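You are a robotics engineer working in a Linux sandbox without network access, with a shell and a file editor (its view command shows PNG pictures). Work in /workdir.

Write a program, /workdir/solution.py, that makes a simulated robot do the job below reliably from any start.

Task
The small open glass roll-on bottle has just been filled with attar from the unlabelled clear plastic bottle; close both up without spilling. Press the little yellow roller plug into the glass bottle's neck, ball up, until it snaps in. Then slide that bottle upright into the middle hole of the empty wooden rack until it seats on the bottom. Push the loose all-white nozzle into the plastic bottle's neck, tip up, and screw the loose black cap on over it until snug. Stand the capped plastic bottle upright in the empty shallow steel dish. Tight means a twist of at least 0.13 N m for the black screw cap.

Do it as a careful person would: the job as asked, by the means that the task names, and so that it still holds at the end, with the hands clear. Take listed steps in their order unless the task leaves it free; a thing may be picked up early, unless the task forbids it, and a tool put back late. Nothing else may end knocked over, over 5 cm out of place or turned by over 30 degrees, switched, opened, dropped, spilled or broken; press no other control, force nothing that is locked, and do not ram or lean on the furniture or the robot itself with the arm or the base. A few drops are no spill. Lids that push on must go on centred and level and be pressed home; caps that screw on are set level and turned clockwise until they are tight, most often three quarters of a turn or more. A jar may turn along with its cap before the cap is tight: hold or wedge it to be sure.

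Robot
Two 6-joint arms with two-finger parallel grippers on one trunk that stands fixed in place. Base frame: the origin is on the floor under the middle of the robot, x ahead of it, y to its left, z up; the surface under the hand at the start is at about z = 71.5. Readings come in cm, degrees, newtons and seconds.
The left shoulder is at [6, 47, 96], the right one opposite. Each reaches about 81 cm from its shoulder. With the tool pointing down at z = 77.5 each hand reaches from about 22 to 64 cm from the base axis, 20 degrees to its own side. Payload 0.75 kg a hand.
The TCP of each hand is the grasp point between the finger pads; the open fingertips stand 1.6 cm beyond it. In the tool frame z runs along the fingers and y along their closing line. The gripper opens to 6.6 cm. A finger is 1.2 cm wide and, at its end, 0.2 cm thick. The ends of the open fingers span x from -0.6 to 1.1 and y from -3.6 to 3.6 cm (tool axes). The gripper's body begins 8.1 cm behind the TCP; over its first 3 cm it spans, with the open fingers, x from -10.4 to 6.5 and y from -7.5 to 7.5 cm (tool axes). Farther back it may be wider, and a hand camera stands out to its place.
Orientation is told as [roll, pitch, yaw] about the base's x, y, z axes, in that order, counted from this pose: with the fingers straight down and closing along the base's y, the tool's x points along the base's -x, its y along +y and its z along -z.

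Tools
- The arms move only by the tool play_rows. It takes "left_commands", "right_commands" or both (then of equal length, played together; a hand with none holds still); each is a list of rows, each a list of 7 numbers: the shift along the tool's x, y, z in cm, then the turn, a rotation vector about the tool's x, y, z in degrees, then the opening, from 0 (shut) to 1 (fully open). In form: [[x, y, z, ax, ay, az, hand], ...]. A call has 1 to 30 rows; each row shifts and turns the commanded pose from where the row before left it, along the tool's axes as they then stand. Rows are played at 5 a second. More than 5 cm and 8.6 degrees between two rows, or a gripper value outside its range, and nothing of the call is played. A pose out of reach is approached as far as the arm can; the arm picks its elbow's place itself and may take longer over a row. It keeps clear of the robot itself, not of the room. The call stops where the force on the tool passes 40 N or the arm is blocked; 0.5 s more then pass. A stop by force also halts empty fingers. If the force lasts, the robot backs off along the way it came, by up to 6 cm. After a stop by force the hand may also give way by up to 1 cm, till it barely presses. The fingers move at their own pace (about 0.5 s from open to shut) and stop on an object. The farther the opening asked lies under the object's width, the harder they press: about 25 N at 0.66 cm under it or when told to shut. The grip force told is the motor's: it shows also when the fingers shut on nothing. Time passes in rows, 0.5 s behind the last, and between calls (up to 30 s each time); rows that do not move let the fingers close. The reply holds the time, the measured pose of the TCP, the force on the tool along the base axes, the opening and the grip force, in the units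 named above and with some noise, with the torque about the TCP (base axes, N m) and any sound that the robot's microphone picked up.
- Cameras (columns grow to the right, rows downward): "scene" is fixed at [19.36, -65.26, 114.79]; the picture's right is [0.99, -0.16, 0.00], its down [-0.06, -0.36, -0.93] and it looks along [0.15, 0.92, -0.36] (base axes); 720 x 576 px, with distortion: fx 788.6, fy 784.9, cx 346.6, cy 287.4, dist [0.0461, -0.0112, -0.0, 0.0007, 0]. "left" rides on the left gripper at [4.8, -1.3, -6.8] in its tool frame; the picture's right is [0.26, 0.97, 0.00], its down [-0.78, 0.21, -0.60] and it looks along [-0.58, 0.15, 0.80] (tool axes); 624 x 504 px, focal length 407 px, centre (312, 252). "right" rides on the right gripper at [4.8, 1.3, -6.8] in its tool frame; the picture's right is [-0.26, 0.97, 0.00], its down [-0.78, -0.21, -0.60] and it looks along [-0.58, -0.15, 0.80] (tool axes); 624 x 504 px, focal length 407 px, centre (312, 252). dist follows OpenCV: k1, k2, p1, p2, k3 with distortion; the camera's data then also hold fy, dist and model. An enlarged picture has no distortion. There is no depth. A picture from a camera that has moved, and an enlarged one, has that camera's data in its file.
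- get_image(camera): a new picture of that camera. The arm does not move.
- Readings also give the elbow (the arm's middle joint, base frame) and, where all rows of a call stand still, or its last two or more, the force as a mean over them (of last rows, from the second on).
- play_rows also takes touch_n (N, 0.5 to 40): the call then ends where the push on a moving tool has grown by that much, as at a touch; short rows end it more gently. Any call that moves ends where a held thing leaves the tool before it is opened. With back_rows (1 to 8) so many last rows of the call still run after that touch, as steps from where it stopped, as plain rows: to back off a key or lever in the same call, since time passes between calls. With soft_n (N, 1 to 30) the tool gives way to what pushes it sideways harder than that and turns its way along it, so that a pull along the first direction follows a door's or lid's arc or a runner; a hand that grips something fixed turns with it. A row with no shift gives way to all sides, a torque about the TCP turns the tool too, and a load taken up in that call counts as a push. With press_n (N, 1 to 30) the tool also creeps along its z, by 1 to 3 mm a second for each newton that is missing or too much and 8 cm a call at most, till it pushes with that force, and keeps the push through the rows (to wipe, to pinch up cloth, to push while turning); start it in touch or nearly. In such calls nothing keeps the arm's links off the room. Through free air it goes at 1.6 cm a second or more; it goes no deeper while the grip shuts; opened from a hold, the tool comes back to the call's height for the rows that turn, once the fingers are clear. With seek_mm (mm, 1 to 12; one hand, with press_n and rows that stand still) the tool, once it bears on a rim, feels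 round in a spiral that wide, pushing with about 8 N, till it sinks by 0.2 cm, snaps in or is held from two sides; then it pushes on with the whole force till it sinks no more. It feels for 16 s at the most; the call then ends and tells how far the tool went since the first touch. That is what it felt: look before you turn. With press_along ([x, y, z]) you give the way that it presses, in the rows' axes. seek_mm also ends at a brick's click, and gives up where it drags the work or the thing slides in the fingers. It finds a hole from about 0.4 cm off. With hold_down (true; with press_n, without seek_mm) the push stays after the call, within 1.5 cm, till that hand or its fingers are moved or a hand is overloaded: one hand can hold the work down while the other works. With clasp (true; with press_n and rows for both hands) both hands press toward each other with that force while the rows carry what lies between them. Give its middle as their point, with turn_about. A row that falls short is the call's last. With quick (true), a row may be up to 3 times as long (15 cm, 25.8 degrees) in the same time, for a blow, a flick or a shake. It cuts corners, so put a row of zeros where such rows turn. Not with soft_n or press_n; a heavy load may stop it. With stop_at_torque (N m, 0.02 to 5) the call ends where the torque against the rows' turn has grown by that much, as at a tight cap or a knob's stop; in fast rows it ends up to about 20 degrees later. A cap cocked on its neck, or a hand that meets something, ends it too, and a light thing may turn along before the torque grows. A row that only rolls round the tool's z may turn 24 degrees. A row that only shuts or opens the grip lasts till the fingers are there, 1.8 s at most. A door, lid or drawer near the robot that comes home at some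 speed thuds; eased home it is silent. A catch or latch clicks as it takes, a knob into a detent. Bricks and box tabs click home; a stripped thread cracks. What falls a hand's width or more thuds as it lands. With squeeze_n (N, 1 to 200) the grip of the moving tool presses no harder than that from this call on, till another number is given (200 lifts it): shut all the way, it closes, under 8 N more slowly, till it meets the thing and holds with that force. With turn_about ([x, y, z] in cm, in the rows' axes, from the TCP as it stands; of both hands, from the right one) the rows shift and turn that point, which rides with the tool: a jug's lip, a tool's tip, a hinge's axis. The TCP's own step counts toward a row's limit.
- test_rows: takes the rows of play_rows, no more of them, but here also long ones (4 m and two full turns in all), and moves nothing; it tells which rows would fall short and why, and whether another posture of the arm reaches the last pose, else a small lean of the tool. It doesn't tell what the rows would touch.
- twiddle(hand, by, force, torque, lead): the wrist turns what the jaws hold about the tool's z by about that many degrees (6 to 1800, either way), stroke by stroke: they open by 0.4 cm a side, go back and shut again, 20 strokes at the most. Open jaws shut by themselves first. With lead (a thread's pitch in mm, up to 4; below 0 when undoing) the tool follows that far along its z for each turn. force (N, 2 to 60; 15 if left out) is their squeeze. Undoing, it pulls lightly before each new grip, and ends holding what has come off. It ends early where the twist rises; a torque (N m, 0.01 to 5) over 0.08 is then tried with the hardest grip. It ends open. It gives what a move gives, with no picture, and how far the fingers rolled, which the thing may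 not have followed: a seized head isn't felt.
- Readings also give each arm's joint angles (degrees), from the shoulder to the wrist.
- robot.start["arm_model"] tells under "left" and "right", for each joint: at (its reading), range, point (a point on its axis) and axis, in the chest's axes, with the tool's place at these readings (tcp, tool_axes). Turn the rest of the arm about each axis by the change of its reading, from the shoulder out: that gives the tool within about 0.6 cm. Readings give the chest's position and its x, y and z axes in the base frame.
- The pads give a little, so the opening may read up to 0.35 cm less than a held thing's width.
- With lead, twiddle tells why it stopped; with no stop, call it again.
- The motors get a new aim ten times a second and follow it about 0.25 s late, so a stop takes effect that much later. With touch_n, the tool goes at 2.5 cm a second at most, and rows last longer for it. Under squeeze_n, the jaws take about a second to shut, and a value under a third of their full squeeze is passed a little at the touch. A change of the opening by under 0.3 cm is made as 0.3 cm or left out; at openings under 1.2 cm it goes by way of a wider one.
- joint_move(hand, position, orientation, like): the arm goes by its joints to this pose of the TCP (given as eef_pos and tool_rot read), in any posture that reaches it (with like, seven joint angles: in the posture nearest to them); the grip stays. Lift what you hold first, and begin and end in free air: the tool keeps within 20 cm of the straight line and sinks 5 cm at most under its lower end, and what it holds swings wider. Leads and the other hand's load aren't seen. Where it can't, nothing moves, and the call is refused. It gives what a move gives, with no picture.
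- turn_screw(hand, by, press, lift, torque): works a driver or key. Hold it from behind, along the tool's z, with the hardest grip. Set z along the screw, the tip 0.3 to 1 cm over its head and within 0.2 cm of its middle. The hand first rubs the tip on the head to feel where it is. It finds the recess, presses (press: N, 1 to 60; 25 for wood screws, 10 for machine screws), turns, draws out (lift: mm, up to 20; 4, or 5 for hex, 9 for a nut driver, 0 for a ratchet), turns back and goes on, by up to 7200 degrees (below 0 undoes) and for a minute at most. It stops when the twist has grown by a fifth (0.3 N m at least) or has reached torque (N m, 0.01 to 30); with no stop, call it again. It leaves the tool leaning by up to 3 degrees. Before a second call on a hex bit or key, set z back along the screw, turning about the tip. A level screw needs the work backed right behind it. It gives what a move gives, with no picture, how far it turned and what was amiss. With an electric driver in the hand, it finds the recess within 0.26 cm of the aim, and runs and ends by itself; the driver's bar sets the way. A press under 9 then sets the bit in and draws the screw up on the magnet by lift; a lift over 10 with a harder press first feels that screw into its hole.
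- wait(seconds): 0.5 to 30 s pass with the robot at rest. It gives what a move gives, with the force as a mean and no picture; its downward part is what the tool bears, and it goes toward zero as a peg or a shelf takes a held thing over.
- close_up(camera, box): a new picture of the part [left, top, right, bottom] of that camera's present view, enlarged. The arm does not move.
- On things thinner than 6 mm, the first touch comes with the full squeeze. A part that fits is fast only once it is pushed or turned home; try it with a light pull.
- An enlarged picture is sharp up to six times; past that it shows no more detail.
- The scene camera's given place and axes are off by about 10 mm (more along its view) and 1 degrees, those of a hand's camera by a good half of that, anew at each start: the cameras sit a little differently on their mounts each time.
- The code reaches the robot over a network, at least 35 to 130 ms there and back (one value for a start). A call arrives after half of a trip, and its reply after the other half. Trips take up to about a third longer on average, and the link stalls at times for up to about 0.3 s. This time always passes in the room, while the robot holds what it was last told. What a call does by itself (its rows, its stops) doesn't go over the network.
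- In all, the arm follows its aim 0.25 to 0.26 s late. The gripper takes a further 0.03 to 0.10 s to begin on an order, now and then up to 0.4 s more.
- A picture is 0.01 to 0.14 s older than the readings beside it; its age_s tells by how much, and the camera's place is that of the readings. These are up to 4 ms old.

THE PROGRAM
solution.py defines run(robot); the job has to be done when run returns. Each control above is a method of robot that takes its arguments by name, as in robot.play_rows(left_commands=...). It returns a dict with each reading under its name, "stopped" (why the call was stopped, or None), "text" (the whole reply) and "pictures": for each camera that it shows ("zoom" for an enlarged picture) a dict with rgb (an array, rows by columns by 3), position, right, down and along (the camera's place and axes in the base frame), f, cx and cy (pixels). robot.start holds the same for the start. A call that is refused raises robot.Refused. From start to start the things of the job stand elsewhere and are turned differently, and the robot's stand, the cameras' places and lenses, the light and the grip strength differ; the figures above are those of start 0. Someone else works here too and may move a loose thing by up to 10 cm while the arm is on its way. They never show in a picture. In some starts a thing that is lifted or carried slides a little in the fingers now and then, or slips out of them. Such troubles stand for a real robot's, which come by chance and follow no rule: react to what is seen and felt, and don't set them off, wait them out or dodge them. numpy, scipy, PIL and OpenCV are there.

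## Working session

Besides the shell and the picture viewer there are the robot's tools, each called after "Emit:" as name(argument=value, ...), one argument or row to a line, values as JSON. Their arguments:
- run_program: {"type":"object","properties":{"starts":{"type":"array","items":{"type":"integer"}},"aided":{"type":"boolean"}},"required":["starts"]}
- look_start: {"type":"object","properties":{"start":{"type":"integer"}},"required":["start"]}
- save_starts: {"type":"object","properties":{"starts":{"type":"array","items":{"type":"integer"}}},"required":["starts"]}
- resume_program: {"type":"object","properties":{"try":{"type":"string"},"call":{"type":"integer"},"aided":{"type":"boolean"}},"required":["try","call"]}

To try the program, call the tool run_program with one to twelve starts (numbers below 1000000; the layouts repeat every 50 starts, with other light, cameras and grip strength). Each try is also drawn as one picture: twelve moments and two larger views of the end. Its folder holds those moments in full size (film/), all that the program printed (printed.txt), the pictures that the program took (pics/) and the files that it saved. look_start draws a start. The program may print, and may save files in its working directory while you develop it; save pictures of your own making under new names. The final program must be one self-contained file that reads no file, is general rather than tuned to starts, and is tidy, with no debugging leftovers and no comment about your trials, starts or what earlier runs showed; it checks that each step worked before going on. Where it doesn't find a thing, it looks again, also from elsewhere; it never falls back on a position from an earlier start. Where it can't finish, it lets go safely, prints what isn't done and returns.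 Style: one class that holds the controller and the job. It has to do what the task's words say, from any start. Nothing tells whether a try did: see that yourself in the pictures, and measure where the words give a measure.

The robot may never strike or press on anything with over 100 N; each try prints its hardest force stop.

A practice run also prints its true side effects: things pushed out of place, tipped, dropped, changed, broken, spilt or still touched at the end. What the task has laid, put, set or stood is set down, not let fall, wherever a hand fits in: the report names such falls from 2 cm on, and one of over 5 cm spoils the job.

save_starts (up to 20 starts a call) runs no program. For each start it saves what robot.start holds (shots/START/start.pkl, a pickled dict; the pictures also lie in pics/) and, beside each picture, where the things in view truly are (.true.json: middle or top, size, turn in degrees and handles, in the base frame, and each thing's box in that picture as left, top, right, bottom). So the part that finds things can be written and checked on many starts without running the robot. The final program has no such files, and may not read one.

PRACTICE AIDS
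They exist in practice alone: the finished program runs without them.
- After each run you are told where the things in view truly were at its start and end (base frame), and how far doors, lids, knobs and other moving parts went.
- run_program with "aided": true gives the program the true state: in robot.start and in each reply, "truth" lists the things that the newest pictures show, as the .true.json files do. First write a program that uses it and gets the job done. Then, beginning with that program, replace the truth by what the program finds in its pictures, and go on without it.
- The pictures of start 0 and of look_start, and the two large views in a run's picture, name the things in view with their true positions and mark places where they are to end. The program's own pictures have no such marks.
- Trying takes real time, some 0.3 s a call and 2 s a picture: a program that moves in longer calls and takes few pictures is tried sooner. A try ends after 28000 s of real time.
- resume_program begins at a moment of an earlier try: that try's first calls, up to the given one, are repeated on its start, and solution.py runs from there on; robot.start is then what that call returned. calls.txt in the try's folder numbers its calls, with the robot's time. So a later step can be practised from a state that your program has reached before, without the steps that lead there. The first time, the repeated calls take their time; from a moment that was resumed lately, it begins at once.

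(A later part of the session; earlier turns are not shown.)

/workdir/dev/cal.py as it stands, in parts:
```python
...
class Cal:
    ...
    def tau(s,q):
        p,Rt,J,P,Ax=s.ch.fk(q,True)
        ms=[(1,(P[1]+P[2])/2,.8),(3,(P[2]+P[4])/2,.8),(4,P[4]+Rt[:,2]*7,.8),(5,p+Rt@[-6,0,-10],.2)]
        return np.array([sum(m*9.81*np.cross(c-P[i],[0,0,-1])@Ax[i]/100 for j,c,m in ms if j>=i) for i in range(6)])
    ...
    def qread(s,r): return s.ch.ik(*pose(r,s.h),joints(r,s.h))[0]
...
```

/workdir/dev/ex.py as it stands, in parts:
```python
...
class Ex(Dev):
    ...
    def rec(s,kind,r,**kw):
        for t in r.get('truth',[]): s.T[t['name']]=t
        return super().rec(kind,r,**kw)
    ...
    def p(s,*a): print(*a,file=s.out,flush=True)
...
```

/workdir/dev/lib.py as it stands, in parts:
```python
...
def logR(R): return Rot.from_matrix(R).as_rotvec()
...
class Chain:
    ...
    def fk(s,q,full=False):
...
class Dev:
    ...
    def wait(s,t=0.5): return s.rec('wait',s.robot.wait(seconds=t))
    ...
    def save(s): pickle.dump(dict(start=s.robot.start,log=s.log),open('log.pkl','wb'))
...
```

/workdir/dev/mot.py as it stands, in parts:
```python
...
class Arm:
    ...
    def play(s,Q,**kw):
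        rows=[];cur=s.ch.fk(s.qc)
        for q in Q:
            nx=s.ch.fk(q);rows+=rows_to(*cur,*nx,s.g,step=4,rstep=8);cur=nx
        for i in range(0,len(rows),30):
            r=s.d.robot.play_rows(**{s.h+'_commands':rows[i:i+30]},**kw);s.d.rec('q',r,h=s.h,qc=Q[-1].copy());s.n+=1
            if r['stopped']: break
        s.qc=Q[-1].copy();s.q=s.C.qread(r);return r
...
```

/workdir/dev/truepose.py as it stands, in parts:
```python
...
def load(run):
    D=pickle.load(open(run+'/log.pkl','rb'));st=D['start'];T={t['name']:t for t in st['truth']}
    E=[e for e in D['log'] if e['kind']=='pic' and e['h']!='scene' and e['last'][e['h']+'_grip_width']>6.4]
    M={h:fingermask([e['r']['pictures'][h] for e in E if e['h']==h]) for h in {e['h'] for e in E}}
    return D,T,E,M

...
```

```bash
cd /workdir && cat > dev/a6.py <<'EOF'
import sys; sys.path.insert(0,'/workdir/dev')
from cal import *
np.set_printoptions(precision=3)
for run in sys.argv[1:]:
  D=pickle.load(open(run+'/log.pkl','rb'));st=D['start']
  for h in('left','right'):
    C=Cal(st,h);E=[e for e in D['log'] if e['kind']=='q' and e['h']==h]
    dq=[];T=[];Q=[];G=[]
    for e in E[1::2]:
        r=e['r'];q=C.qread(r);_,_,J,P,Ax=C.ch.fk(q,True)
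        w=np.r_[np.array(r.get(h+'_mean force',r[h+'_wrist_force']))/100,r[h+'_moment']]
        dq.append(e['qc']-q);T.append(J.T@w);Q.append(q);G.append(C.tau(q))
    dq,T,Q,G=map(np.array,(dq,T,Q,G))
    print(run,h,[k for k in r if h in k][:20] if h=='x' else '')
    for j in range(6):
        A=np.c_[T[:,j],G[:,j],np.ones(len(T))];x=np.linalg.lstsq(A,np.degrees(dq[:,j]),rcond=None)[0]
        print(j,'deg/Nm,deg/G,const',x,'K',-57.3/x[0],'res',(A@x-np.degrees(dq[:,j])).std().round(3),'|T| med',np.median(abs(T[:,j])).round(3),'dq sd',np.degrees(dq[:,j]).std().round(2),'G',G[:,j].min().round(2),G[:,j].max().round(2), 'T',np.percentile(T[:,j],[10,25,75,90]))
EOF
python3 dev/a6.py runs/012_start0 runs/012_start2
```

```text
runs/012_start0 left 
0 deg/Nm,deg/G,const [-0.162  0.     0.033] K 353.4569712545161 res 0.181 |T| med 0.351 dq sd 0.19 G 0.0 0.0 T [-0.462 -0.349  0.343  0.538]
1 deg/Nm,deg/G,const [-0.217 -0.107 -0.219] K 264.45594734735596 res 0.802 |T| med 1.66 dq sd 0.94 G 5.03 9.83 T [-1.428 -0.95   2.36   3.759]
2 deg/Nm,deg/G,const [-0.075 -0.288  0.636] K 760.7652793612899 res 0.428 |T| med 3.382 dq sd 0.53 G 2.73 4.44 T [-4.637 -2.817  3.793  4.85 ]
3 deg/Nm,deg/G,const [-0.721 -2.606  0.083] K 79.4347668804009 res 0.285 |T| med 0.08 dq sd 0.32 G -0.06 0.09 T [-0.184 -0.068  0.078  0.197]
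4 deg/Nm,deg/G,const [ 0.006 -0.245  0.04 ] K -10209.523692712672 res 0.33 |T| med 1.81 dq sd 0.33 G 0.03 0.73 T [-3.105 -1.074  1.89   2.773]
5 deg/Nm,deg/G,const [-0.992  4.119 -0.035] K 57.74068919169148 res 0.258 |T| med 0.035 dq sd 0.26 G -0.01 0.01 T [-0.06  -0.016  0.057  0.078]
runs/012_start0 right 
0 deg/Nm,deg/G,const [-0.32   0.     0.034] K 178.97705265616943 res 0.154 |T| med 0.213 dq sd 0.18 G 0.0 0.0 T [-0.326 -0.21   0.218  0.323]
1 deg/Nm,deg/G,const [-0.231 -0.133 -0.056] K 247.74416639816982 res 0.711 |T| med 1.203 dq sd 0.85 G 5.05 9.8 T [-1.489 -0.213  2.253  3.001]
2 deg/Nm,deg/G,const [-0.077 -0.051 -0.084] K 748.8296453719179 res 0.348 |T| med 2.967 dq sd 0.42 G 2.77 4.35 T [-4.35  -2.413  3.024  3.813]
3 deg/Nm,deg/G,const [-0.492 -2.211 -0.006] K 116.56341396986573 res 0.307 |T| med 0.051 dq sd 0.32 G -0.04 0.09 T [-0.115 -0.05   0.058  0.2  ]
4 deg/Nm,deg/G,const [-0.015 -0.379 -0.061] K 3807.917531725496 res 0.308 |T| med 1.361 dq sd 0.32 G -0.02 0.7 T [-3.077 -1.254  1.3    2.397]
5 deg/Nm,deg/G,const [-0.66   3.983  0.046] K 86.80754340291823 res 0.295 |T| med 0.04 dq sd 0.3 G -0.01 0.01 T [-0.06  -0.02   0.056  0.077]
runs/012_start2 left 
0 deg/Nm,deg/G,const [-0.27  0.    0.03] K 211.8673951276966 res 0.133 |T| med 0.347 dq sd 0.17 G 0.0 0.0 T [-0.451 -0.345  0.354  0.439]
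1 deg/Nm,deg/G,const [-0.233 -0.096 -0.262] K 246.1085325392291 res 0.783 |T| med 1.534 dq sd 0.93 G 5.04 9.8 T [-1.763 -0.628  2.714  3.827]
2 deg/Nm,deg/G,const [-0.089 -0.135  0.081] K 647.1059929074228 res 0.286 |T| med 2.834 dq sd 0.42 G 2.73 4.44 T [-4.407 -2.397  3.139  4.814]
3 deg/Nm,deg/G,const [-0.238 -1.539  0.016] K 240.5138807156186 res 0.215 |T| med 0.1 dq sd 0.23 G -0.06 0.08 T [-0.215 -0.131  0.093  0.21 ]
4 deg/Nm,deg/G,const [-0.01  -0.263  0.036] K 5922.248621069541 res 0.3 |T| med 1.708 dq sd 0.31 G 0.03 0.73 T [-3.137 -1.355  1.739  2.784]
5 deg/Nm,deg/G,const [-0.687  1.006  0.055] K 83.4036812523676 res 0.217 |T| med 0.052 dq sd 0.22 G -0.01 0.01 T [-0.086 -0.055  0.04   0.078]
runs/012_start2 right 
0 deg/Nm,deg/G,const [-0.391  0.     0.01 ] K 146.6096881681619 res 0.174 |T| med 0.252 dq sd 0.22 G 0.0 0.0 T [-0.401 -0.276  0.22   0.379]
1 deg/Nm,deg/G,const [-0.215 -0.081 -0.486] K 266.8517071033654 res 0.814 |T| med 1.5 dq sd 0.96 G 5.04 9.76 T [-2.24  -1.033  1.739  3.688]
2 deg/Nm,deg/G,const [-0.076 -0.422  1.192] K 756.4359266204639 res 0.323 |T| med 3.552 dq sd 0.48 G 2.78 4.33 T [-4.976 -3.814  3.493  5.578]
3 deg/Nm,deg/G,const [-0.757 -2.944  0.051] K 75.6801992280713 res 0.338 |T| med 0.107 dq sd 0.37 G -0.04 0.09 T [-0.217 -0.096  0.132  0.207]
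4 deg/Nm,deg/G,const [-0.047 -0.289  0.045] K 1231.7196589663897 res 0.299 |T| med 2.274 dq sd 0.33 G -0.01 0.7 T [-3.529 -2.562  1.116  3.176]
5 deg/Nm,deg/G,const [-1.151  8.38  -0.029] K 49.798236910509 res 0.311 |T| med 0.037 dq sd 0.32 G -0.02 0.01 T [-0.071 -0.037  0.036  0.058]
```

```bash
cd /workdir && cat > dev/a6.py <<'EOF'
import sys; sys.path.insert(0,'/workdir/dev')
from cal import *
np.set_printoptions(precision=2)
run=sys.argv[1]
D=pickle.load(open(run+'/log.pkl','rb'));st=D['start']
for h in('left',):
    C=Cal(st,h);E=[e for e in D['log'] if e['kind']=='q' and e['h']==h]
    for i,e in enumerate(E[1::2][:24]):
        r=e['r'];q=C.qread(r);p,_,J,P,Ax=C.ch.fk(q,True)
        F=np.array(r.get(h+'_mean force',r[h+'_wrist_force']));M=np.array(r[h+'_moment'])
        Jw=np.cross(Ax,P[4]-P)/100
        print(np.degrees(e['qc']-q),'| JF',(J[:3].T@F/100)[:3],'JwF',(Jw@F)[:3],'JM',(Ax@M)[3:], 'G',C.tau(q)[[1,2,4]])
print(r['text'])
EOF
python3 dev/a6.py runs/012_start0
```

```text
[ 0.19 -0.59 -0.09 -0.04 -0.16  0.42] | JF [-0.37 -2.91 -3.41] JwF [-0.37 -1.58 -2.08] JM [-0.08  0.46 -0.06] G [8.36 4.07 0.11]
[ 0.1  -0.38 -0.54 -0.48 -0.32 -0.07] | JF [-0.52  1.98  5.98] JwF [-0.38 -1.89  2.1 ] JM [ 0.13 -0.08  0.07] G [8.54 4.08 0.11]
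[-0.27 -1.77 -1.45  0.22  0.04 -0.3 ] | JF [ 0.45  2.21 -0.02] JwF [0.42 3.26 1.03] JM [-0.07  0.38 -0.01] G [8.5  4.12 0.13]
[ 0.14  0.04 -0.78  0.26  0.08 -0.12] | JF [-0.26 -2.87 -2.63] JwF [-0.23 -2.12 -1.88] JM [-0.13  0.28 -0.09] G [8.49 4.05 0.1 ]
[ 0.03 -1.74 -1.52 -0.11  0.36 -0.3 ] | JF [-0.31  4.3   3.4 ] JwF [-0.29  3.61  2.7 ] JM [ 0.11 -0.46  0.08] G [8.5  4.07 0.11]
[-0.08 -2.12 -0.47  0.03  0.34  0.01] | JF [ 0.26 -0.32 -5.44] JwF [ 0.34  3.88 -1.24] JM [-0.09 -0.19  0.01] G [8.46 4.05 0.09]
[-0.07 -1.93  0.15  0.35 -0.47 -0.2 ] | JF [-0.56 -1.62 -5.56] JwF [-0.4   2.01 -1.92] JM [-0.05  0.45 -0.01] G [8.45 4.04 0.1 ]
[ 0.29 -0.04 -1.02 -0.02  0.37  0.23] | JF [-0.27  0.77  2.72] JwF [-0.27 -1.01  0.94] JM [ 0.09 -0.43  0.01] G [8.38 3.98 0.04]
[ 0.13 -0.25  0.09  0.   -0.04 -0.02] | JF [-0.3  -2.82 -2.75] JwF [-0.34 -2.17 -2.1 ] JM [ 0.06  0.45 -0.  ] G [7.14 3.55 0.07]
[ 0.04 -2.1   0.19  0.04 -0.27 -0.01] | JF [ 0.16 -0.59 -5.36] JwF [ 0.23  2.78 -1.99] JM [0.05 0.44 0.06] G [7.17 3.58 0.1 ]
[ 0.25 -2.62  0.68 -0.21  0.01  0.23] | JF [-0.3   0.89 -3.37] JwF [-0.35  3.56 -0.7 ] JM [ 0.09 -0.44  0.03] G [6.9  3.57 0.07]
[-0.12 -0.39 -0.99 -0.17  0.37 -0.19] | JF [-0.41  0.49  4.33] JwF [-0.24 -2.21  1.63] JM [0.08 0.4  0.03] G [7.07 3.46 0.05]
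[-0.15 -2.31  0.18  0.03 -0.16  0.07] | JF [ 0.39 -0.42 -5.17] JwF [ 0.27  2.86 -1.89] JM [-0.11  0.35 -0.1 ] G [6.93 3.51 0.07]
[-0.28 -0.41 -0.37  0.2  -0.1  -0.38] | JF [0.29 1.7  5.57] JwF [ 0.37 -1.34  2.53] JM [-0.08 -0.43  0.02] G [7.21 3.47 0.06]
[-0.14 -2.15  0.1  -0.08 -0.1   0.25] | JF [ 0.15  0.39 -3.11] JwF [ 0.24  2.65 -0.85] JM [-0.1  -0.01 -0.04] G [7.16 3.52 0.08]
[ 0.31 -0.42 -0.44 -0.28  0.15  0.18] | JF [-0.34  1.34  4.74] JwF [-0.3  -1.31  2.09] JM [ 0.14 -0.36  0.09] G [7.22 3.57 0.07]
[ 0.09 -1.53 -0.67 -0.31 -0.1   0.05] | JF [-0.34  2.68  1.89] JwF [-0.35  2.89  2.1 ] JM [ 0.08 -0.23  0.03] G [5.26 3.98 0.11]
[-0.06 -1.6   0.37  0.05 -0.67 -0.21] | JF [ 0.51 -0.51 -4.77] JwF [ 0.39  2.36 -1.91] JM [-0.09  0.21 -0.03] G [5.08 3.91 0.1 ]
[-0.1   0.09 -0.9   0.13  0.31 -0.16] | JF [0.35 1.34 4.64] JwF [ 0.35 -1.01  2.3 ] JM [-0.07 -0.39  0.04] G [5.23 3.92 0.1 ]
[-0.07 -1.49  0.11  0.2   0.02  0.1 ] | JF [-0.31  0.18 -3.92] JwF [-0.27  2.86 -1.24] JM [-0.11 -0.43 -0.07] G [5.03 3.8  0.04]
[-0.02  0.   -0.68 -0.13 -0.25 -0.27] | JF [-0.4   0.97  4.71] JwF [-0.29 -1.59  2.14] JM [0.09 0.01 0.08] G [5.26 3.83 0.07]
[-0.24 -1.27 -0.88  0.16 -0.25  0.05] | JF [0.28 1.89 2.27] JwF [0.3  1.39 1.77] JM [-0.12  0.44 -0.07] G [5.33 3.9  0.1 ]
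[ 0.06 -0.06  0.07  0.19 -0.01 -0.19] | JF [-0.18 -0.9  -0.58] JwF [-0.2  -1.04 -0.72] JM [-0.09 -0.45 -0.08] G [5.33 3.79 0.03]
[-0.63 -0.33 -0.06 -0.04 -0.29 -0.42] | JF [ 0.31 -1.76 -3.2 ] JwF [ 0.35 -0.64 -2.08] JM [0.08 0.42 0.02] G [5.32 3.77 0.04]
time: 57.8
left_eef_pos: [35.24, 32.24, 93.06]
left_tool_rot: [1.7, 4.3, 5.7]
left_wrist_force: [5.0, -2.6, 4.7]
left_mean force: [4.93, -3.56, 4.84]
left_moment: [0.12, 0.41, 0.02]
left_grip_width: 6.6
left_gripper_force: 0.1
left_joint angles: [26.3, 2.4, 0.0, 112.7, 0.9, 69.5, 31.5]
left_elbow: [12.49, 43.8, 125.71]
right_eef_pos: [29.91, -38.03, 99.55]
right_tool_rot: [-0.4, 1.0, -0.1]
right_wrist_force: [1.4, -0.1, -1.2]
right_mean force: [1.5, 0.89, -0.63]
right_moment: [0.03, 0.01, -0.02]
right_grip_width: 6.6
right_gripper_force: 0.0
right_joint angles: [20.5, -17.3, 0.0, 120.6, 0.0, 77.9, 20.6]
right_elbow: [3.01, -48.1, 126.39]
left joints allow a turn about the tool's z of: [200.0, -140.0]
chest position: [0.01, 0.01, 96.01]
chest axes: [[1.0, 0.0, 0.0], [0.0, 1.0, 0.0], [0.0, 0.0, 1.0]]
```

```bash
cd /workdir && cat > dev/a6.py <<'EOF'
import sys; sys.path.insert(0,'/workdir/dev')
from cal import *
np.set_printoptions(precision=3)
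for run in sys.argv[1:]:
  D=pickle.load(open(run+'/log.pkl','rb'));st=D['start']
  for h in('left','right'):
    C=Cal(st,h);E=[e for e in D['log'] if e['kind']=='q' and e['h']==h]
    dq=[];T=[];G=[];JJ=[]
    for i,e in enumerate(E[1::2]):
        r=e['r'];q=C.qread(r);p,Rt,J,P,Ax=C.ch.fk(q,True)
        F=np.array(r.get(h+'_mean force',r[h+'_wrist_force']));M=np.array(r[h+'_moment'])
        Jw=np.cross(Ax,P[4]-P)/100
        T.append(np.r_[(Jw@F)[:3],(Ax@M)[3:]]);dq.append(e['qc']-q);G.append(C.tau(q));JJ.append(J)
    dq,T,G,JJ=map(np.array,(dq,T,G,JJ))
    def res(x):
        e=dq+T*x[:6]+G*x[6:12]+x[12:18];return np.einsum('nij,nj->ni',JJ,e)
    r=least_squares(lambda x:np.r_[(res(x)/[.05,.05,.05,.005,.005,.005]).ravel(),x[6:]/.01],np.zeros(18));x=r.x;e=res(x)
    print(run,h,'K',1/x[:6],'sag',np.degrees(x[6:12]),'c',np.degrees(x[12:]),'\n   pos',e[:,:3].std(0),'rot',np.degrees(e[:,3:].std(0)),'fric',np.percentile(T,85,axis=0),np.percentile(T,15,axis=0))
    print('   |pos|',np.percentile(np.linalg.norm(e[:,:3],axis=1),[10,50,90,100]),'|rot|',np.degrees(np.percentile(np.linalg.norm(e[:,3:],axis=1),[10,50,90,100])))
    er=np.degrees(dq+T*x[:6]+G*x[6:12]+x[12:18]);print('   joint res',er.std(0),'lag1',[np.corrcoef(er[1:,j],er[:-1,j])[0,1].round(2) for j in range(6)])
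print(er[:16].round(2))
EOF
python3 dev/a6.py runs/012_start0 runs/012_start2
```

```text
runs/012_start0 left K [170.327 159.239 296.711  40.872  48.058 176.776] sag [-0.     0.171  0.064  0.883  0.787 -0.007] c [-0.057 -0.272 -0.002  0.103  0.057 -0.108] 
   pos [0.128 0.11  0.166] rot [0.178 0.16  0.183] fric [0.387 3.301 2.143 0.092 0.46  0.077] [-0.346 -1.734 -1.894 -0.085 -0.427 -0.035]
   |pos| [0.115 0.206 0.39  0.467] |rot| [0.19  0.308 0.481 0.622]
   joint res [0.177 0.323 0.443 0.31  0.44  0.261] lag1 [np.float64(0.35), np.float64(0.28), np.float64(0.42), np.float64(0.34), np.float64(0.21), np.float64(-0.02)]
runs/012_start0 right K [ 139.278  168.803  289.135   45.475   51.247 1030.109] sag [-0.     0.114  0.077  0.721  0.204 -0.019] c [-0.031  0.072 -0.013 -0.044  0.05  -0.014] 
   pos [0.081 0.1   0.163] rot [0.145 0.124 0.185] fric [0.279 3.362 2.149 0.106 0.42  0.065] [-0.262 -1.849 -1.119 -0.094 -0.42  -0.041]
   |pos| [0.083 0.187 0.283 0.437] |rot| [0.121 0.251 0.4   0.538]
   joint res [0.145 0.29  0.319 0.306 0.332 0.297] lag1 [np.float64(0.15), np.float64(0.28), np.float64(0.39), np.float64(0.28), np.float64(0.2), np.float64(0.04)]
runs/012_start2 left K [155.721 154.347 269.791  56.989  46.239 112.143] sag [-0.     0.159  0.008  0.489  0.611  0.002] c [-0.031 -0.263  0.254 -0.041  0.041 -0.019] 
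   pos [0.073 0.08  0.153] rot [0.146 0.112 0.115] fric [0.368 3.275 2.12  0.101 0.405 0.069] [-0.362 -1.858 -1.168 -0.12  -0.369 -0.083]
   |pos| [0.077 0.157 0.284 0.382] |rot| [0.107 0.203 0.353 0.607]
   joint res [0.124 0.221 0.273 0.201 0.344 0.218] lag1 [np.float64(0.17), np.float64(0.14), np.float64(0.39), np.float64(-0.01), np.float64(-0.0), np.float64(0.13)]
runs/012_start2 right K [112.063 160.859 288.048  34.875  51.426  52.361] sag [ 0.     0.14   0.198  0.15   0.734 -0.026] c [ 0.013 -0.095 -0.493 -0.017 -0.028  0.031] 
   pos [0.093 0.08  0.161] rot [0.146 0.154 0.189] fric [0.333 3.612 2.196 0.098 0.449 0.044] [-0.323 -2.171 -1.619 -0.093 -0.431 -0.048]
   |pos| [0.076 0.184 0.296 0.396] |rot| [0.135 0.237 0.4   0.634]
   joint res [0.158 0.236 0.31  0.352 0.339 0.312] lag1 [np.float64(-0.05), np.float64(0.28), np.float64(0.54), np.float64(0.1), np.float64(0.29), np.float64(0.12)]
[[ 0.02  0.11  0.06 -0.18 -0.32  0.12]
 [-0.01 -0.11  0.02  0.01  0.11 -0.05]
 [-0.15 -0.   -0.11  0.19  0.4  -0.12]
 [ 0.16 -0.26 -0.11 -0.14  0.51 -0.08]
 [ 0.1  -0.21 -0.05 -0.15  0.34  0.25]
 [-0.16 -0.23 -0.09  0.16  0.25 -0.05]
 [ 0.15  0.21 -0.33 -0.13  0.31 -0.13]
 [ 0.04  0.06 -0.15 -0.12  0.1  -0.07]
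 [-0.06 -0.47  0.04 -0.07  0.3  -0.  ]
 [-0.01 -0.07  0.25  0.11 -0.39 -0.38]
 [ 0.09 -0.04 -0.19  0.35  0.28 -0.25]
 [ 0.12  0.05  0.21  0.03 -0.01  0.43]
 [-0.13  0.14 -0.01 -0.13 -0.19 -0.23]
 [-0.15 -0.34  0.32 -0.06 -0.03 -0.12]
 [ 0.04  0.04  0.51 -0.   -0.52  0.06]
 [ 0.14 -0.16  0.28 -0.1  -0.22  0.02]]
```

```bash
cd /workdir && cat > dev/a7.py <<'EOF'
import sys; sys.path.insert(0,'/workdir/dev')
from cal import *
np.set_printoptions(precision=2,formatter={'float':lambda x:'%5.2f'%x})
D=pickle.load(open('runs/010_start0/log.pkl','rb'));st=D['start'];h='right';C=Cal(st,h)
E=[e for e in D['log'] if e['kind']=='q'];q0=None
L=[0]*4+['j5+']*8+['j5-']*10+['j4+']*6+['j4-']*6+['sh+.3']*3+['sh+']*8
for l,e in zip(L,E):
    r=e['r'];q=C.qread(r);p,Rt,J,P,Ax=C.ch.fk(q,True)
    F=np.array(r.get(h+'_mean force',r[h+'_wrist_force']));M=np.array(r[h+'_moment']);Jw=np.cross(Ax,P[4]-P)/100
    q0=q if q0 is None else q0
    print(l,np.degrees(q-q0),np.r_[(Jw@F)[:3],(Ax@M)[3:]])
EOF
python3 dev/a7.py
```

```text
0 [ 0.00  0.00  0.00  0.00  0.00  0.00] [-0.17  0.47 -0.37  0.12  0.37  0.04]
0 [ 0.03 -0.04  0.05 -0.09 -0.07  0.07] [-0.02  0.21 -0.44  0.08  0.26  0.05]
0 [ 0.03 -0.02  0.01 -0.09 -0.05  0.07] [ 0.02  0.34 -0.34  0.08  0.26  0.01]
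0 [ 0.01 -0.07  0.10 -0.03 -0.17  0.02] [-0.16  0.22 -0.30  0.06  0.26  0.05]
j5+ [ 0.01 -0.07  0.10 -0.03 -0.17  0.02] [-0.27  0.63 -0.07  0.07  0.23 -0.01]
j5+ [ 0.02 -0.08  0.12 -0.03 -0.18  0.03] [-0.29  1.12 -1.19  0.09  0.21  0.02]
j5+ [ 0.03 -0.04  0.05 -0.09 -0.07  0.07] [-0.28  0.97 -1.26  0.10  0.18  0.05]
j5+ [ 0.00 -0.10  0.35  0.03 -0.11 -0.01] [-0.22  1.08 -1.00 -0.08  0.13 -0.05]
j5+ [ 0.03 -0.11  0.36  0.03 -0.11  0.02] [-0.14  1.25 -0.53 -0.08  0.01 -0.03]
j5+ [ 0.04 -0.12  0.38  0.03 -0.12  0.03] [ 0.02  0.85 -0.49 -0.08 -0.05  0.01]
j5+ [-0.00 -0.05  0.19  0.07  0.64 -0.04] [ 0.37  0.86  2.38  0.00 -0.42  0.02]
j5+ [-0.01 -0.07  0.21  0.07  0.64 -0.05] [-0.39  0.92  0.42 -0.03 -0.14  0.02]
j5- [-0.01 -0.08  0.20  0.07  0.66 -0.05] [ 0.22  0.98  0.44  0.00 -0.09 -0.01]
j5- [-0.00 -0.07  0.17  0.07  0.68 -0.04] [-0.25  0.87  0.48  0.00 -0.11  0.03]
j5- [ 0.01 -0.16  0.33  0.08  0.25 -0.03] [-0.01  0.69 -1.44  0.02  0.44 -0.03]
j5- [ 0.03 -0.21  0.41  0.06  0.08  0.00] [ 0.33  0.34 -1.28  0.03  0.45 -0.00]
j5- [ 0.02 -0.18  0.37  0.06  0.09 -0.00] [-0.23  0.38 -1.01  0.06  0.47  0.03]
j5- [ 0.00 -0.23  0.45  0.12 -0.02 -0.05] [ 0.39  0.09  1.61  0.02  0.03  0.03]
j5- [-0.00 -0.23  0.40  0.12  0.02 -0.05] [ 0.18 -0.40  1.19  0.02  0.08  0.01]
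j5- [ 0.03 -0.12  0.24  0.03  0.02  0.02] [-0.11 -0.38  1.58 -0.01 -0.09  0.00]
j5- [-0.01 -0.15  0.32  0.10 -0.47 -0.05] [ 0.87  1.01 -1.65 -0.01  0.43 -0.01]
j5- [-0.01 -0.21  0.46  0.07 -0.69 -0.04] [-0.09  0.59 -1.91  0.00  0.42  0.01]
j4+ [-0.01 -0.21  0.46  0.07 -0.69 -0.04] [-0.07  0.55 -0.71  0.00  0.31 -0.01]
j4+ [-0.00 -0.22  0.48  0.07 -0.70 -0.03] [-0.43  0.04 -1.03 -0.00  0.26 -0.06]
j4+ [-0.00 -0.22  0.48  0.07 -0.70 -0.03] [-0.73  0.18 -0.94  0.00  0.29  0.00]
j4+ [ 0.01 -0.23  0.50  0.07 -0.71 -0.02] [-0.34  0.07 -0.90  0.01  0.27 -0.04]
j4+ [ 0.02 -0.21  0.45  0.16 -0.62  0.06] [-0.35  0.94  2.12 -0.10 -0.43 -0.04]
j4+ [ 0.02 -0.20  0.40  0.16 -0.59  0.06] [ 0.16  1.11  2.00 -0.12 -0.43 -0.05]
j4- [ 0.03 -0.19  0.37  0.16 -0.56  0.07] [-0.32  0.25 -0.03 -0.11 -0.02 -0.06]
j4- [ 0.03 -0.19  0.37  0.16 -0.56 -0.03] [ 0.07  0.79  0.32 -0.11 -0.02 -0.06]
j4- [ 0.03 -0.20  0.36  0.16 -0.55  0.07] [ 0.13  0.48  0.85 -0.05 -0.18  0.01]
j4- [-0.04 -0.18  0.31  0.25 -0.45 -0.13] [ 0.05  0.94  2.19 -0.08 -0.47  0.02]
j4- [-0.01 -0.20  0.32  0.16 -0.50 -0.07] [ 0.33  0.67  0.95 -0.07 -0.33 -0.03]
j4- [-0.05 -0.21  0.31  0.16 -0.49 -0.11] [ 0.02  0.38 -0.76  0.12  0.39 -0.01]
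sh+.3 [-0.04 -0.18  0.25  0.16 -0.45 -0.09] [-0.22 -0.31  2.14 -0.00 -0.38 -0.00]
sh+.3 [-0.04 -0.20  0.24  0.16 -0.42 -0.09] [-0.03 -1.01 -0.73 -0.04  0.46  0.00]
sh+.3 [-0.01 -0.15  0.16  0.01 -0.36 -0.01] [-0.00 -1.91 -0.45  0.12  0.07 -0.01]
sh+ [-0.01 -0.16  0.21  0.01 -0.41 -0.00] [-0.50 -2.11 -0.46  0.10  0.06 -0.02]
sh+ [-0.01 -0.15  0.22  0.01 -0.43 -0.00] [ 0.07 -1.87 -0.41  0.13  0.07  0.01]
sh+ [ 0.03 -0.15  0.30 -0.02 -0.64  0.05] [-0.14 -1.92 -1.90  0.04  0.42 -0.00]
sh+ [ 0.02 -0.11  0.31 -0.02 -0.70  0.04] [ 0.01 -2.47 -1.84  0.10  0.40  0.05]
sh+ [ 0.07  0.40  0.37 -0.03 -0.55  0.08] [-0.54 -1.79  1.60 -0.10 -0.39  0.00]
sh+ [ 0.08  0.42  0.35 -0.03 -0.54  0.09] [ 0.18 -1.56  1.14 -0.08 -0.23 -0.04]
sh+ [ 0.07  0.43  0.34 -0.03 -0.55  0.08] [-0.29 -1.49  1.15 -0.01 -0.18  0.01]
sh+ [ 0.02  0.58  0.36 -0.01 -0.58  0.02] [-0.04 -1.87  0.60 -0.05  0.14 -0.01]
```

```bash
cd /workdir
cat > solution.py <<'EOF'
import sys; sys.path.insert(0,'/workdir/dev')
from ex import *
np.set_printoptions(precision=2,formatter={'float':lambda x:'%5.2f'%x})
def run(robot):
    d=Ex(robot);h='right'
    d.jm('left',[30,38,100],R0);d.jm(h,[33,-8,88],R0);a=Arm(d,h,0)
    def show(tag):
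        r=d.r;q=a.q;p,Rt,J,P,Ax=a.ch.fk(q,True)
        F=np.array(r.get(h+'_mean force',r[h+'_wrist_force']));M=np.array(r[h+'_moment']);Jw=np.cross(Ax,P[4]-P)/100
        d.p(tag,np.degrees(a.qc-qc0)[:5],np.degrees(q-q0),np.r_[(Jw@F)[:3],(Ax@M)[3:]])
    qc0=a.qc.copy()
    for wig in (4,):
        b=np.radians([.2,1.15,-.5,.3,.4,.3]);a.play([qc0+b*k*(-1)**i for i,k in enumerate(np.linspace(2,0,20))]);d.wait(1);a.q=a.C.qread(d.r);q0=a.q.copy()
        W=np.radians([0,0,0,0,0,wig])
        for j,steps in((4,[0,0]+[.1]*9+[-.1]*14),(3,[.1]*6+[-.1]*6),(2,[.1]*8),(1,[.3]*3+[.1]*7)):
            for s in steps:
                q=a.qc.copy();q[j]+=np.radians(s);a.play([q+W,q,q,q]);show(j)
    d.save()
EOF
```

```text
(no output)
```

Emit:
run_program(
  starts=[0],
  aided=true,
)

```text
start 0: the program ran to its end; ended at 84 s after 59 calls; force stops 0; side effects: none; picture: runs/013_start0/film.png
truly, at the start (base frame, cm): roller plug middle [43.0, 11.0, 72.3], turned -90.0 degrees; roll-on bottle middle [44.4, 16.1, 74.8], turned 35.0 degrees; third rack hole top [53.0, 11.0, 72.3], turned -90.0 degrees; plain plastic bottle middle [30.7, 6.2, 76.1], turned 74.0 degrees; steel drip dish middle [49.5, -6.0, 72.4], turned -90.0 degrees; black screw cap middle [38.0, -11.0, 72.8], turned -90.0 degrees; white nozzle middle [38.0, 15.0, 72.6], turned -90.0 degrees; bottle rack middle [53.0, 11.0, 73.0], turned -90.0 degrees; tester card middle [58.0, -14.0, 71.5], turned -95.0 degrees; felt pen middle [56.4, 26.1, 71.9], turned 8.0 degrees; syringe middle [63.5, 27.2, 72.4], turned -96.0 degrees; syringe plunger middle [63.4, 25.4, 72.4], slid to -0.0 (shut 0.0, open 5.8); gold cap middle [55.0, 50.2, 73.0], turned -90.0 degrees; small glass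 beaker middle [59.0, -28.0, 74.4], turned -90.0 degrees; gold cap middle [57.5, 51.0, 73.0], turned -90.0 degrees; gold cap middle [56.0, 53.1, 73.0], turned -90.0 degrees
truly, at the end (base frame, cm): roller plug middle [43.0, 11.0, 72.3], turned -90.0 degrees; roll-on bottle middle [44.4, 16.1, 74.8], turned 35.0 degrees; third rack hole top [53.0, 11.0, 72.3], turned -90.0 degrees; plain plastic bottle middle [30.7, 6.2, 76.1], turned 74.0 degrees; steel drip dish middle [49.5, -6.0, 72.4], turned -90.0 degrees; black screw cap middle [38.0, -11.0, 72.8], turned -90.0 degrees; white nozzle middle [38.0, 15.0, 72.6], turned -90.0 degrees; tester card middle [58.0, -14.0, 71.5], turned -95.0 degrees; bottle rack middle [53.0, 11.0, 73.0], turned -90.0 degrees; small glass beaker middle [59.0, -28.0, 74.4], turned -90.0 degrees; gold cap middle [55.0, 50.2, 73.0], turned -90.0 degrees; gold cap middle [56.0, 53.1, 73.0], turned -90.0 degrees; gold cap middle [57.5, 51.0, 73.0], turned -90.0 degrees; felt pen middle [56.4, 26.1, 71.9], turned 8.0 degrees; steel cap dish middle [57.5, 51.0, 72.3], turned -90.0 degrees; small steel funnel middle [69.0, -23.5, 73.5], turned -90.0 degrees
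truly, parts that move: syringe plunger slides from 0 (shut) to 58 (open) mm: -0 at the start, -0 to -0 on the way, -0 at the end
jm left [ 30  38 100] [ 0.00  0.00  0.00] -> [30.07, 37.94, 99.54] [0.5, 1.5, 0.2] [10.2, -5.4, 4.2] 1.3 None
jm right [33 -8 88] [ 0.00  0.00  0.00] -> [32.92, -8.32, 86.76] [-1.2, 1.1, 0.2] [7.5, 9.0, 1.1] 2.5 None
```

```bash
cd /workdir && cat runs/013_start0/o.txt
```

```text
4 [ 0.00  0.00  0.00  0.00  0.00] [ 0.04 -0.03  0.03 -0.08 -0.06  0.27] [ 0.06  0.42  0.02 -0.11 -0.02  0.02]
4 [ 0.00  0.00  0.00  0.00  0.00] [ 0.04 -0.05  0.06 -0.02 -0.15  0.35] [ 0.17  0.33  0.32 -0.08 -0.06  0.00]
4 [ 0.00  0.00  0.00  0.00  0.10] [ 0.01 -0.06  0.09  0.04 -0.24  0.20] [ 0.29  0.70 -0.52 -0.13  0.05 -0.02]
4 [ 0.00  0.00  0.00  0.00  0.20] [ 0.11 -0.04  0.04 -0.08 -0.06  0.15] [-0.10  0.73 -0.07 -0.06  0.20 -0.01]
4 [ 0.00  0.00  0.00  0.00  0.30] [ 0.01 -0.09  0.22  0.16 -0.15  0.15] [ 0.15  1.32 -1.15 -0.10  0.06  0.01]
4 [ 0.00  0.00  0.00  0.00  0.40] [ 0.06 -0.09  0.23 -0.05 -0.05  0.28] [ 0.02  0.70 -1.13 -0.06  0.25 -0.04]
4 [ 0.00  0.00  0.00  0.00  0.50] [ 0.07 -0.11  0.26  0.06  0.13  0.24] [ 0.13  0.56 -0.90 -0.09  0.38 -0.01]
4 [ 0.00  0.00  0.00  0.00  0.60] [ 0.04 -0.13  0.31  0.12  0.01  0.09] [ 0.28  1.19 -0.04 -0.08 -0.20 -0.01]
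4 [ 0.00  0.00  0.00  0.00  0.70] [ 0.04 -0.10  0.27 -0.14  0.22  0.49] [ 0.04  0.93  0.71 -0.08 -0.28 -0.04]
4 [ 0.00  0.00  0.00  0.00  0.80] [-0.03 -0.10  0.24  0.10  0.27  0.33] [ 0.27  1.36  0.22 -0.13 -0.18 -0.00]
4 [ 0.00  0.00  0.00  0.00  0.90] [ 0.04 -0.14  0.27 -0.11  0.39  0.38] [ 0.40  0.62  0.63 -0.05 -0.17  0.00]
4 [ 0.00  0.00  0.00  0.00  0.80] [-0.00 -0.13  0.28  0.02  0.35 -0.02] [ 0.34  0.64 -0.67 -0.10 -0.02  0.00]
4 [ 0.00  0.00  0.00  0.00  0.70] [-0.02 -0.10  0.28  0.03  0.33  0.26] [ 0.25  0.71 -0.64 -0.07  0.01  0.02]
4 [ 0.00  0.00  0.00  0.00  0.60] [ 0.01 -0.13  0.28 -0.06  0.29  0.23] [-0.33  0.41  1.45 -0.11 -0.25 -0.01]
4 [ 0.00  0.00  0.00  0.00  0.50] [ 0.12 -0.17  0.24 -0.05  0.37  0.33] [-0.01  0.21  1.65 -0.12 -0.35 -0.01]
4 [ 0.00  0.00  0.00  0.00  0.40] [ 0.03 -0.16  0.22  0.01  0.30  0.33] [ 0.34  0.26  1.30 -0.12 -0.22 -0.03]
4 [ 0.00  0.00  0.00  0.00  0.30] [ 0.00 -0.18  0.20 -0.23  0.31  0.49] [ 0.10  0.13  0.36  0.14  0.16  0.04]
4 [ 0.00  0.00  0.00  0.00  0.20] [-0.04 -0.23  0.29  0.06 -0.14 -0.16] [ 0.07  0.38 -0.65 -0.07  0.46  0.02]
4 [ 0.00  0.00  0.00  0.00  0.10] [-0.02 -0.18  0.21  0.07 -0.11  0.15] [ 0.11  0.35  0.40 -0.09 -0.10 -0.02]
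4 [ 0.00  0.00  0.00  0.00  0.00] [-0.06 -0.22  0.35  0.10 -0.44  0.00] [ 0.12  0.62 -0.72 -0.08 -0.04  0.00]
4 [ 0.00  0.00  0.00  0.00 -0.10] [-0.02 -0.26  0.57 -0.13 -0.65  0.53] [-0.12  1.15 -1.62  0.17  0.30  0.10]
4 [ 0.00  0.00  0.00  0.00 -0.20] [ 0.04 -0.27  0.58 -0.12 -0.65  0.80] [-0.07  0.88 -0.80  0.14  0.22  0.07]
4 [ 0.00  0.00  0.00  0.00 -0.30] [ 0.03 -0.28  0.59 -0.13 -0.64  0.58] [-0.18  0.81 -0.09  0.07  0.13  0.05]
4 [ 0.00  0.00  0.00  0.00 -0.40] [ 0.01 -0.21  0.30 -0.22 -0.48  0.60] [-0.06 -0.04  1.12  0.13  0.13  0.10]
4 [ 0.00  0.00  0.00  0.00 -0.50] [-0.04 -0.30  0.23  0.05 -0.52  0.15] [ 0.14 -0.34  1.92 -0.09 -0.15  0.01]
3 [ 0.00  0.00  0.00  0.10 -0.50] [ 0.02 -0.29  0.18 -0.03 -0.53  0.54] [ 0.02 -0.37  0.98  0.15  0.44  0.07]
3 [ 0.00  0.00  0.00  0.20 -0.50] [-0.03 -0.22  0.10  0.26 -0.57  0.08] [ 0.29  0.05  0.30 -0.05  0.10  0.02]
3 [ 0.00  0.00  0.00  0.30 -0.50] [-0.02 -0.21  0.10  0.32 -0.66  0.06] [ 0.09  0.38 -1.32 -0.05  0.36  0.00]
3 [ 0.00  0.00  0.00  0.40 -0.50] [-0.03 -0.20  0.18  0.35 -0.61  0.34] [-0.07  0.44 -0.22 -0.06 -0.46  0.01]
3 [ 0.00  0.00  0.00  0.50 -0.50] [-0.04 -0.26  0.22  0.56 -0.71  0.05] [ 0.11 -0.07  1.12 -0.10  0.04 -0.02]
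3 [ 0.00  0.00  0.00  0.60 -0.50] [-0.04 -0.24  0.19  0.48 -0.75  0.38] [ 0.01 -0.00 -0.77  0.12  0.48  0.06]
3 [ 0.00  0.00  0.00  0.50 -0.50] [-0.05 -0.18  0.03  0.42 -0.57  0.60] [-0.13 -0.04 -0.69  0.12  0.43  0.09]
3 [ 0.00  0.00  0.00  0.40 -0.50] [ 0.02 -0.24  0.38  0.34 -0.92  0.79] [-0.21  0.53 -1.83  0.11  0.45  0.07]
3 [ 0.00  0.00  0.00  0.30 -0.50] [-0.00 -0.25  0.36  0.20 -0.72  0.42] [-0.12  0.59  0.43  0.15 -0.42  0.08]
3 [ 0.00  0.00  0.00  0.20 -0.50] [ 0.06 -0.30  0.42  0.11 -0.79  0.42] [-0.24  0.39 -0.40  0.16  0.38  0.12]
3 [ 0.00  0.00  0.00  0.10 -0.50] [ 0.08 -0.30  0.43 -0.06 -0.90  0.72] [-0.23  0.01 -0.99  0.14  0.42  0.10]
3 [ 0.00  0.00  0.00  0.00 -0.50] [ 0.07 -0.29  0.41 -0.06 -0.90  0.61] [-0.13  0.39 -0.55 -0.01  0.21  0.04]
2 [ 0.00  0.00  0.10  0.00 -0.50] [ 0.10 -0.34  0.33 -0.12 -0.68  0.55] [-0.13  0.10 -0.75  0.10  0.42  0.06]
2 [ 0.00  0.00  0.20  0.00 -0.50] [ 0.10 -0.28  0.30 -0.04 -0.66  0.53] [ 0.13  0.55 -0.35  0.02 -0.29  0.05]
2 [ 0.00  0.00  0.30  0.00 -0.50] [ 0.11 -0.29  0.35 -0.04 -0.70  0.23] [ 0.34  0.05 -0.26  0.04 -0.10  0.05]
2 [ 0.00  0.00  0.40  0.00 -0.50] [ 0.08 -0.33  0.41 -0.04 -0.72  0.50] [ 0.13  0.07 -0.93  0.02 -0.02  0.02]
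2 [ 0.00  0.00  0.50  0.00 -0.50] [ 0.04 -0.32  0.43  0.05 -0.70  0.23] [ 0.15  0.08 -0.80  0.01 -0.05  0.04]
2 [ 0.00  0.00  0.60  0.00 -0.50] [ 0.04 -0.30  0.53 -0.01 -0.73  0.25] [ 0.28  0.10 -1.54  0.04  0.07  0.04]
2 [ 0.00  0.00  0.70  0.00 -0.50] [-0.03 -0.30  0.61  0.02 -0.68  0.27] [ 0.08  0.11 -0.91  0.03  0.01  0.06]
2 [ 0.00  0.00  0.80  0.00 -0.50] [-0.01 -0.27  0.61 -0.05 -0.62  0.31] [-0.03 -0.03 -0.99  0.05 -0.04  0.09]
1 [ 0.00  0.30  0.80  0.00 -0.50] [ 0.00 -0.27  0.66 -0.19 -0.64  0.48] [-0.07 -0.41 -0.28  0.12 -0.41  0.08]
1 [ 0.00  0.60  0.80  0.00 -0.50] [ 0.00 -0.28  0.69 -0.16 -0.53  0.47] [ 0.07 -1.38  0.72 -0.08 -0.44 -0.03]
1 [ 0.00  0.90  0.80  0.00 -0.50] [-0.00 -0.14  0.74 -0.09 -0.66  0.13] [ 0.11 -2.09 -1.75 -0.11  0.31 -0.02]
1 [ 0.00  1.00  0.80  0.00 -0.50] [ 0.02 -0.12  0.94 -0.05 -0.74  0.23] [-0.17 -1.58  0.03 -0.10 -0.32  0.01]
1 [ 0.00  1.10  0.80  0.00 -0.50] [-0.00 -0.14  1.15 -0.05 -0.93  0.32] [ 0.26 -1.95 -0.91 -0.09 -0.00 -0.02]
1 [ 0.00  1.20  0.80  0.00 -0.50] [-0.05  0.14  1.17 -0.16 -0.92  0.10] [ 0.17 -1.55  0.77 -0.06 -0.43  0.01]
1 [ 0.00  1.30  0.80  0.00 -0.50] [-0.03  0.32  1.03 -0.12 -0.82  0.31] [ 0.08 -1.57  0.81 -0.07 -0.37  0.01]
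1 [ 0.00  1.40  0.80  0.00 -0.50] [-0.00  0.43  0.97 -0.09 -0.74  0.22] [ 0.12 -1.70  0.60 -0.06 -0.38 -0.02]
1 [ 0.00  1.50  0.80  0.00 -0.50] [-0.03  0.45  0.97 -0.23 -0.73  0.65] [-0.25 -1.83 -0.48  0.13  0.11  0.12]
1 [ 0.00  1.60  0.80  0.00 -0.50] [-0.05  0.50  1.06 -0.14 -0.81  0.50] [ 0.03 -1.98 -0.03 -0.05 -0.20  0.01]
```

```bash
cd /workdir && cat > solution.py <<'EOF'
import sys; sys.path.insert(0,'/workdir/dev')
from ex import *
np.set_printoptions(precision=2,formatter={'float':lambda x:'%5.2f'%x})
K=np.array([150,160,290,45,48,80.])
def run(robot):
    d=Ex(robot);h='right'
    d.jm('left',[30,38,100],R0);d.jm(h,[45,-20,88],R0);a=Arm(d,h,0);ref=[]
    def do(tag,rows):
        r=d.rec('q',robot.play_rows(right_commands=[list(map(float,x))+[1] for x in rows]+[[0]*6+[1]]*4));q=a.C.qread(r);p,Rt,J,P,Ax=a.ch.fk(q,True)
        F=np.array(r.get(h+'_mean force',r[h+'_wrist_force']));M=np.array(r[h+'_moment']);Jw=np.cross(Ax,P[4]-P)/100
        T=np.r_[(Jw@F)[:3],(Ax@M)[3:]];pa,Ra=a.ch.fk(q-T/K)
        if not ref: ref.extend([p,Rt,pa,Ra])
        d.p(tag,'at',p-ref[0],np.degrees(logR(Rt@ref[1].T)),'aim',pa-ref[2],np.degrees(logR(Ra@ref[3].T)),'T',T)
    b=np.radians([.2,1.15,-.5,.3,.4,.3]);qc0=a.qc.copy();a.play([qc0+b*k*(-1)**i for i,k in enumerate(np.linspace(2,0,20))])
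    for i in range(2): do('z ',[])
    for i in range(12): do('x+',[[-.04,0,0,0,0,0]])
    for i in range(10): do('y+',[[0,.04,0,0,0,0]])
    for i in range(12): do('ry',[[0,0,0,0,.1,0]])
    for i in range(8): do('rz',[[0,0,0,0,0,.1]])
    for i in range(5): do('wg',[[0,0,0,0,0,4],[0,0,0,0,0,-4]])
    d.save()
EOF
```

```text
(no output)
```

Emit:
run_program(
  starts=[0],
  aided=true,
)

```text
start 0: the program ran to its end; ended at 84 s after 52 calls; force stops 0; side effects: none; picture: runs/014_start0/film.png
truly, at the start (base frame, cm): roller plug middle [43.0, 11.0, 72.3], turned -90.0 degrees; roll-on bottle middle [44.4, 16.1, 74.8], turned 35.0 degrees; third rack hole top [53.0, 11.0, 72.3], turned -90.0 degrees; plain plastic bottle middle [30.7, 6.2, 76.1], turned 74.0 degrees; steel drip dish middle [49.5, -6.0, 72.4], turned -90.0 degrees; black screw cap middle [38.0, -11.0, 72.8], turned -90.0 degrees; white nozzle middle [38.0, 15.0, 72.6], turned -90.0 degrees; bottle rack middle [53.0, 11.0, 73.0], turned -90.0 degrees; tester card middle [58.0, -14.0, 71.5], turned -95.0 degrees; felt pen middle [56.4, 26.1, 71.9], turned 8.0 degrees; syringe middle [63.5, 27.2, 72.4], turned -96.0 degrees; syringe plunger middle [63.4, 25.4, 72.4], slid to -0.0 (shut 0.0, open 5.8); gold cap middle [55.0, 50.2, 73.0], turned -90.0 degrees; small glass beaker middle [59.0, -28.0, 74.4], turned -90.0 degrees; gold cap middle [57.5, 51.0, 73.0], turned -90.0 degrees; gold cap middle [56.0, 53.1, 73.0], turned -90.0 degrees
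truly, at the end (base frame, cm): roller plug middle [43.0, 11.0, 72.3], turned -90.0 degrees; roll-on bottle middle [44.4, 16.1, 74.8], turned 35.0 degrees; third rack hole top [53.0, 11.0, 72.3], turned -90.0 degrees; plain plastic bottle middle [30.7, 6.2, 76.1], turned 74.0 degrees; steel drip dish middle [49.5, -6.0, 72.4], turned -90.0 degrees; black screw cap middle [38.0, -11.0, 72.8], turned -90.0 degrees; small glass beaker middle [59.0, -28.0, 74.4], turned -90.0 degrees; tester card middle [58.0, -14.0, 71.5], turned -95.0 degrees; small steel funnel middle [69.0, -23.5, 73.5], turned -90.0 degrees; sponge middle [61.0, -39.5, 72.8]; bottle rack middle [53.0, 11.0, 73.0], turned -90.0 degrees; white nozzle middle [38.0, 15.0, 72.6], turned -90.0 degrees; rose water atomiser middle [79.0, -29.0, 75.8], turned -90.0 degrees; gold cap middle [55.0, 50.2, 73.0], turned -90.0 degrees; gold cap middle [56.0, 53.1, 73.0], turned -90.0 degrees; gold cap middle [57.5, 51.0, 73.0], turned -90.0 degrees
truly, parts that move: syringe plunger slides from 0 (shut) to 58 (open) mm: -0 at the start, -0 to -0 on the way, -0 at the end; atomiser button slides from 0 (shut) to 6 (open) mm: -0 at the start, -0 to -0 on the way, -0 at the end
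jm left [ 30  38 100] [ 0.00  0.00  0.00] -> [30.07, 37.94, 99.54] [0.5, 1.5, 0.2] [10.2, -5.4, 4.2] 1.3 None
jm right [ 45 -20  88] [ 0.00  0.00  0.00] -> [44.6, -20.03, 86.52] [-1.1, 1.7, -0.3] [12.0, 7.8, -0.1] 2.5 None
```

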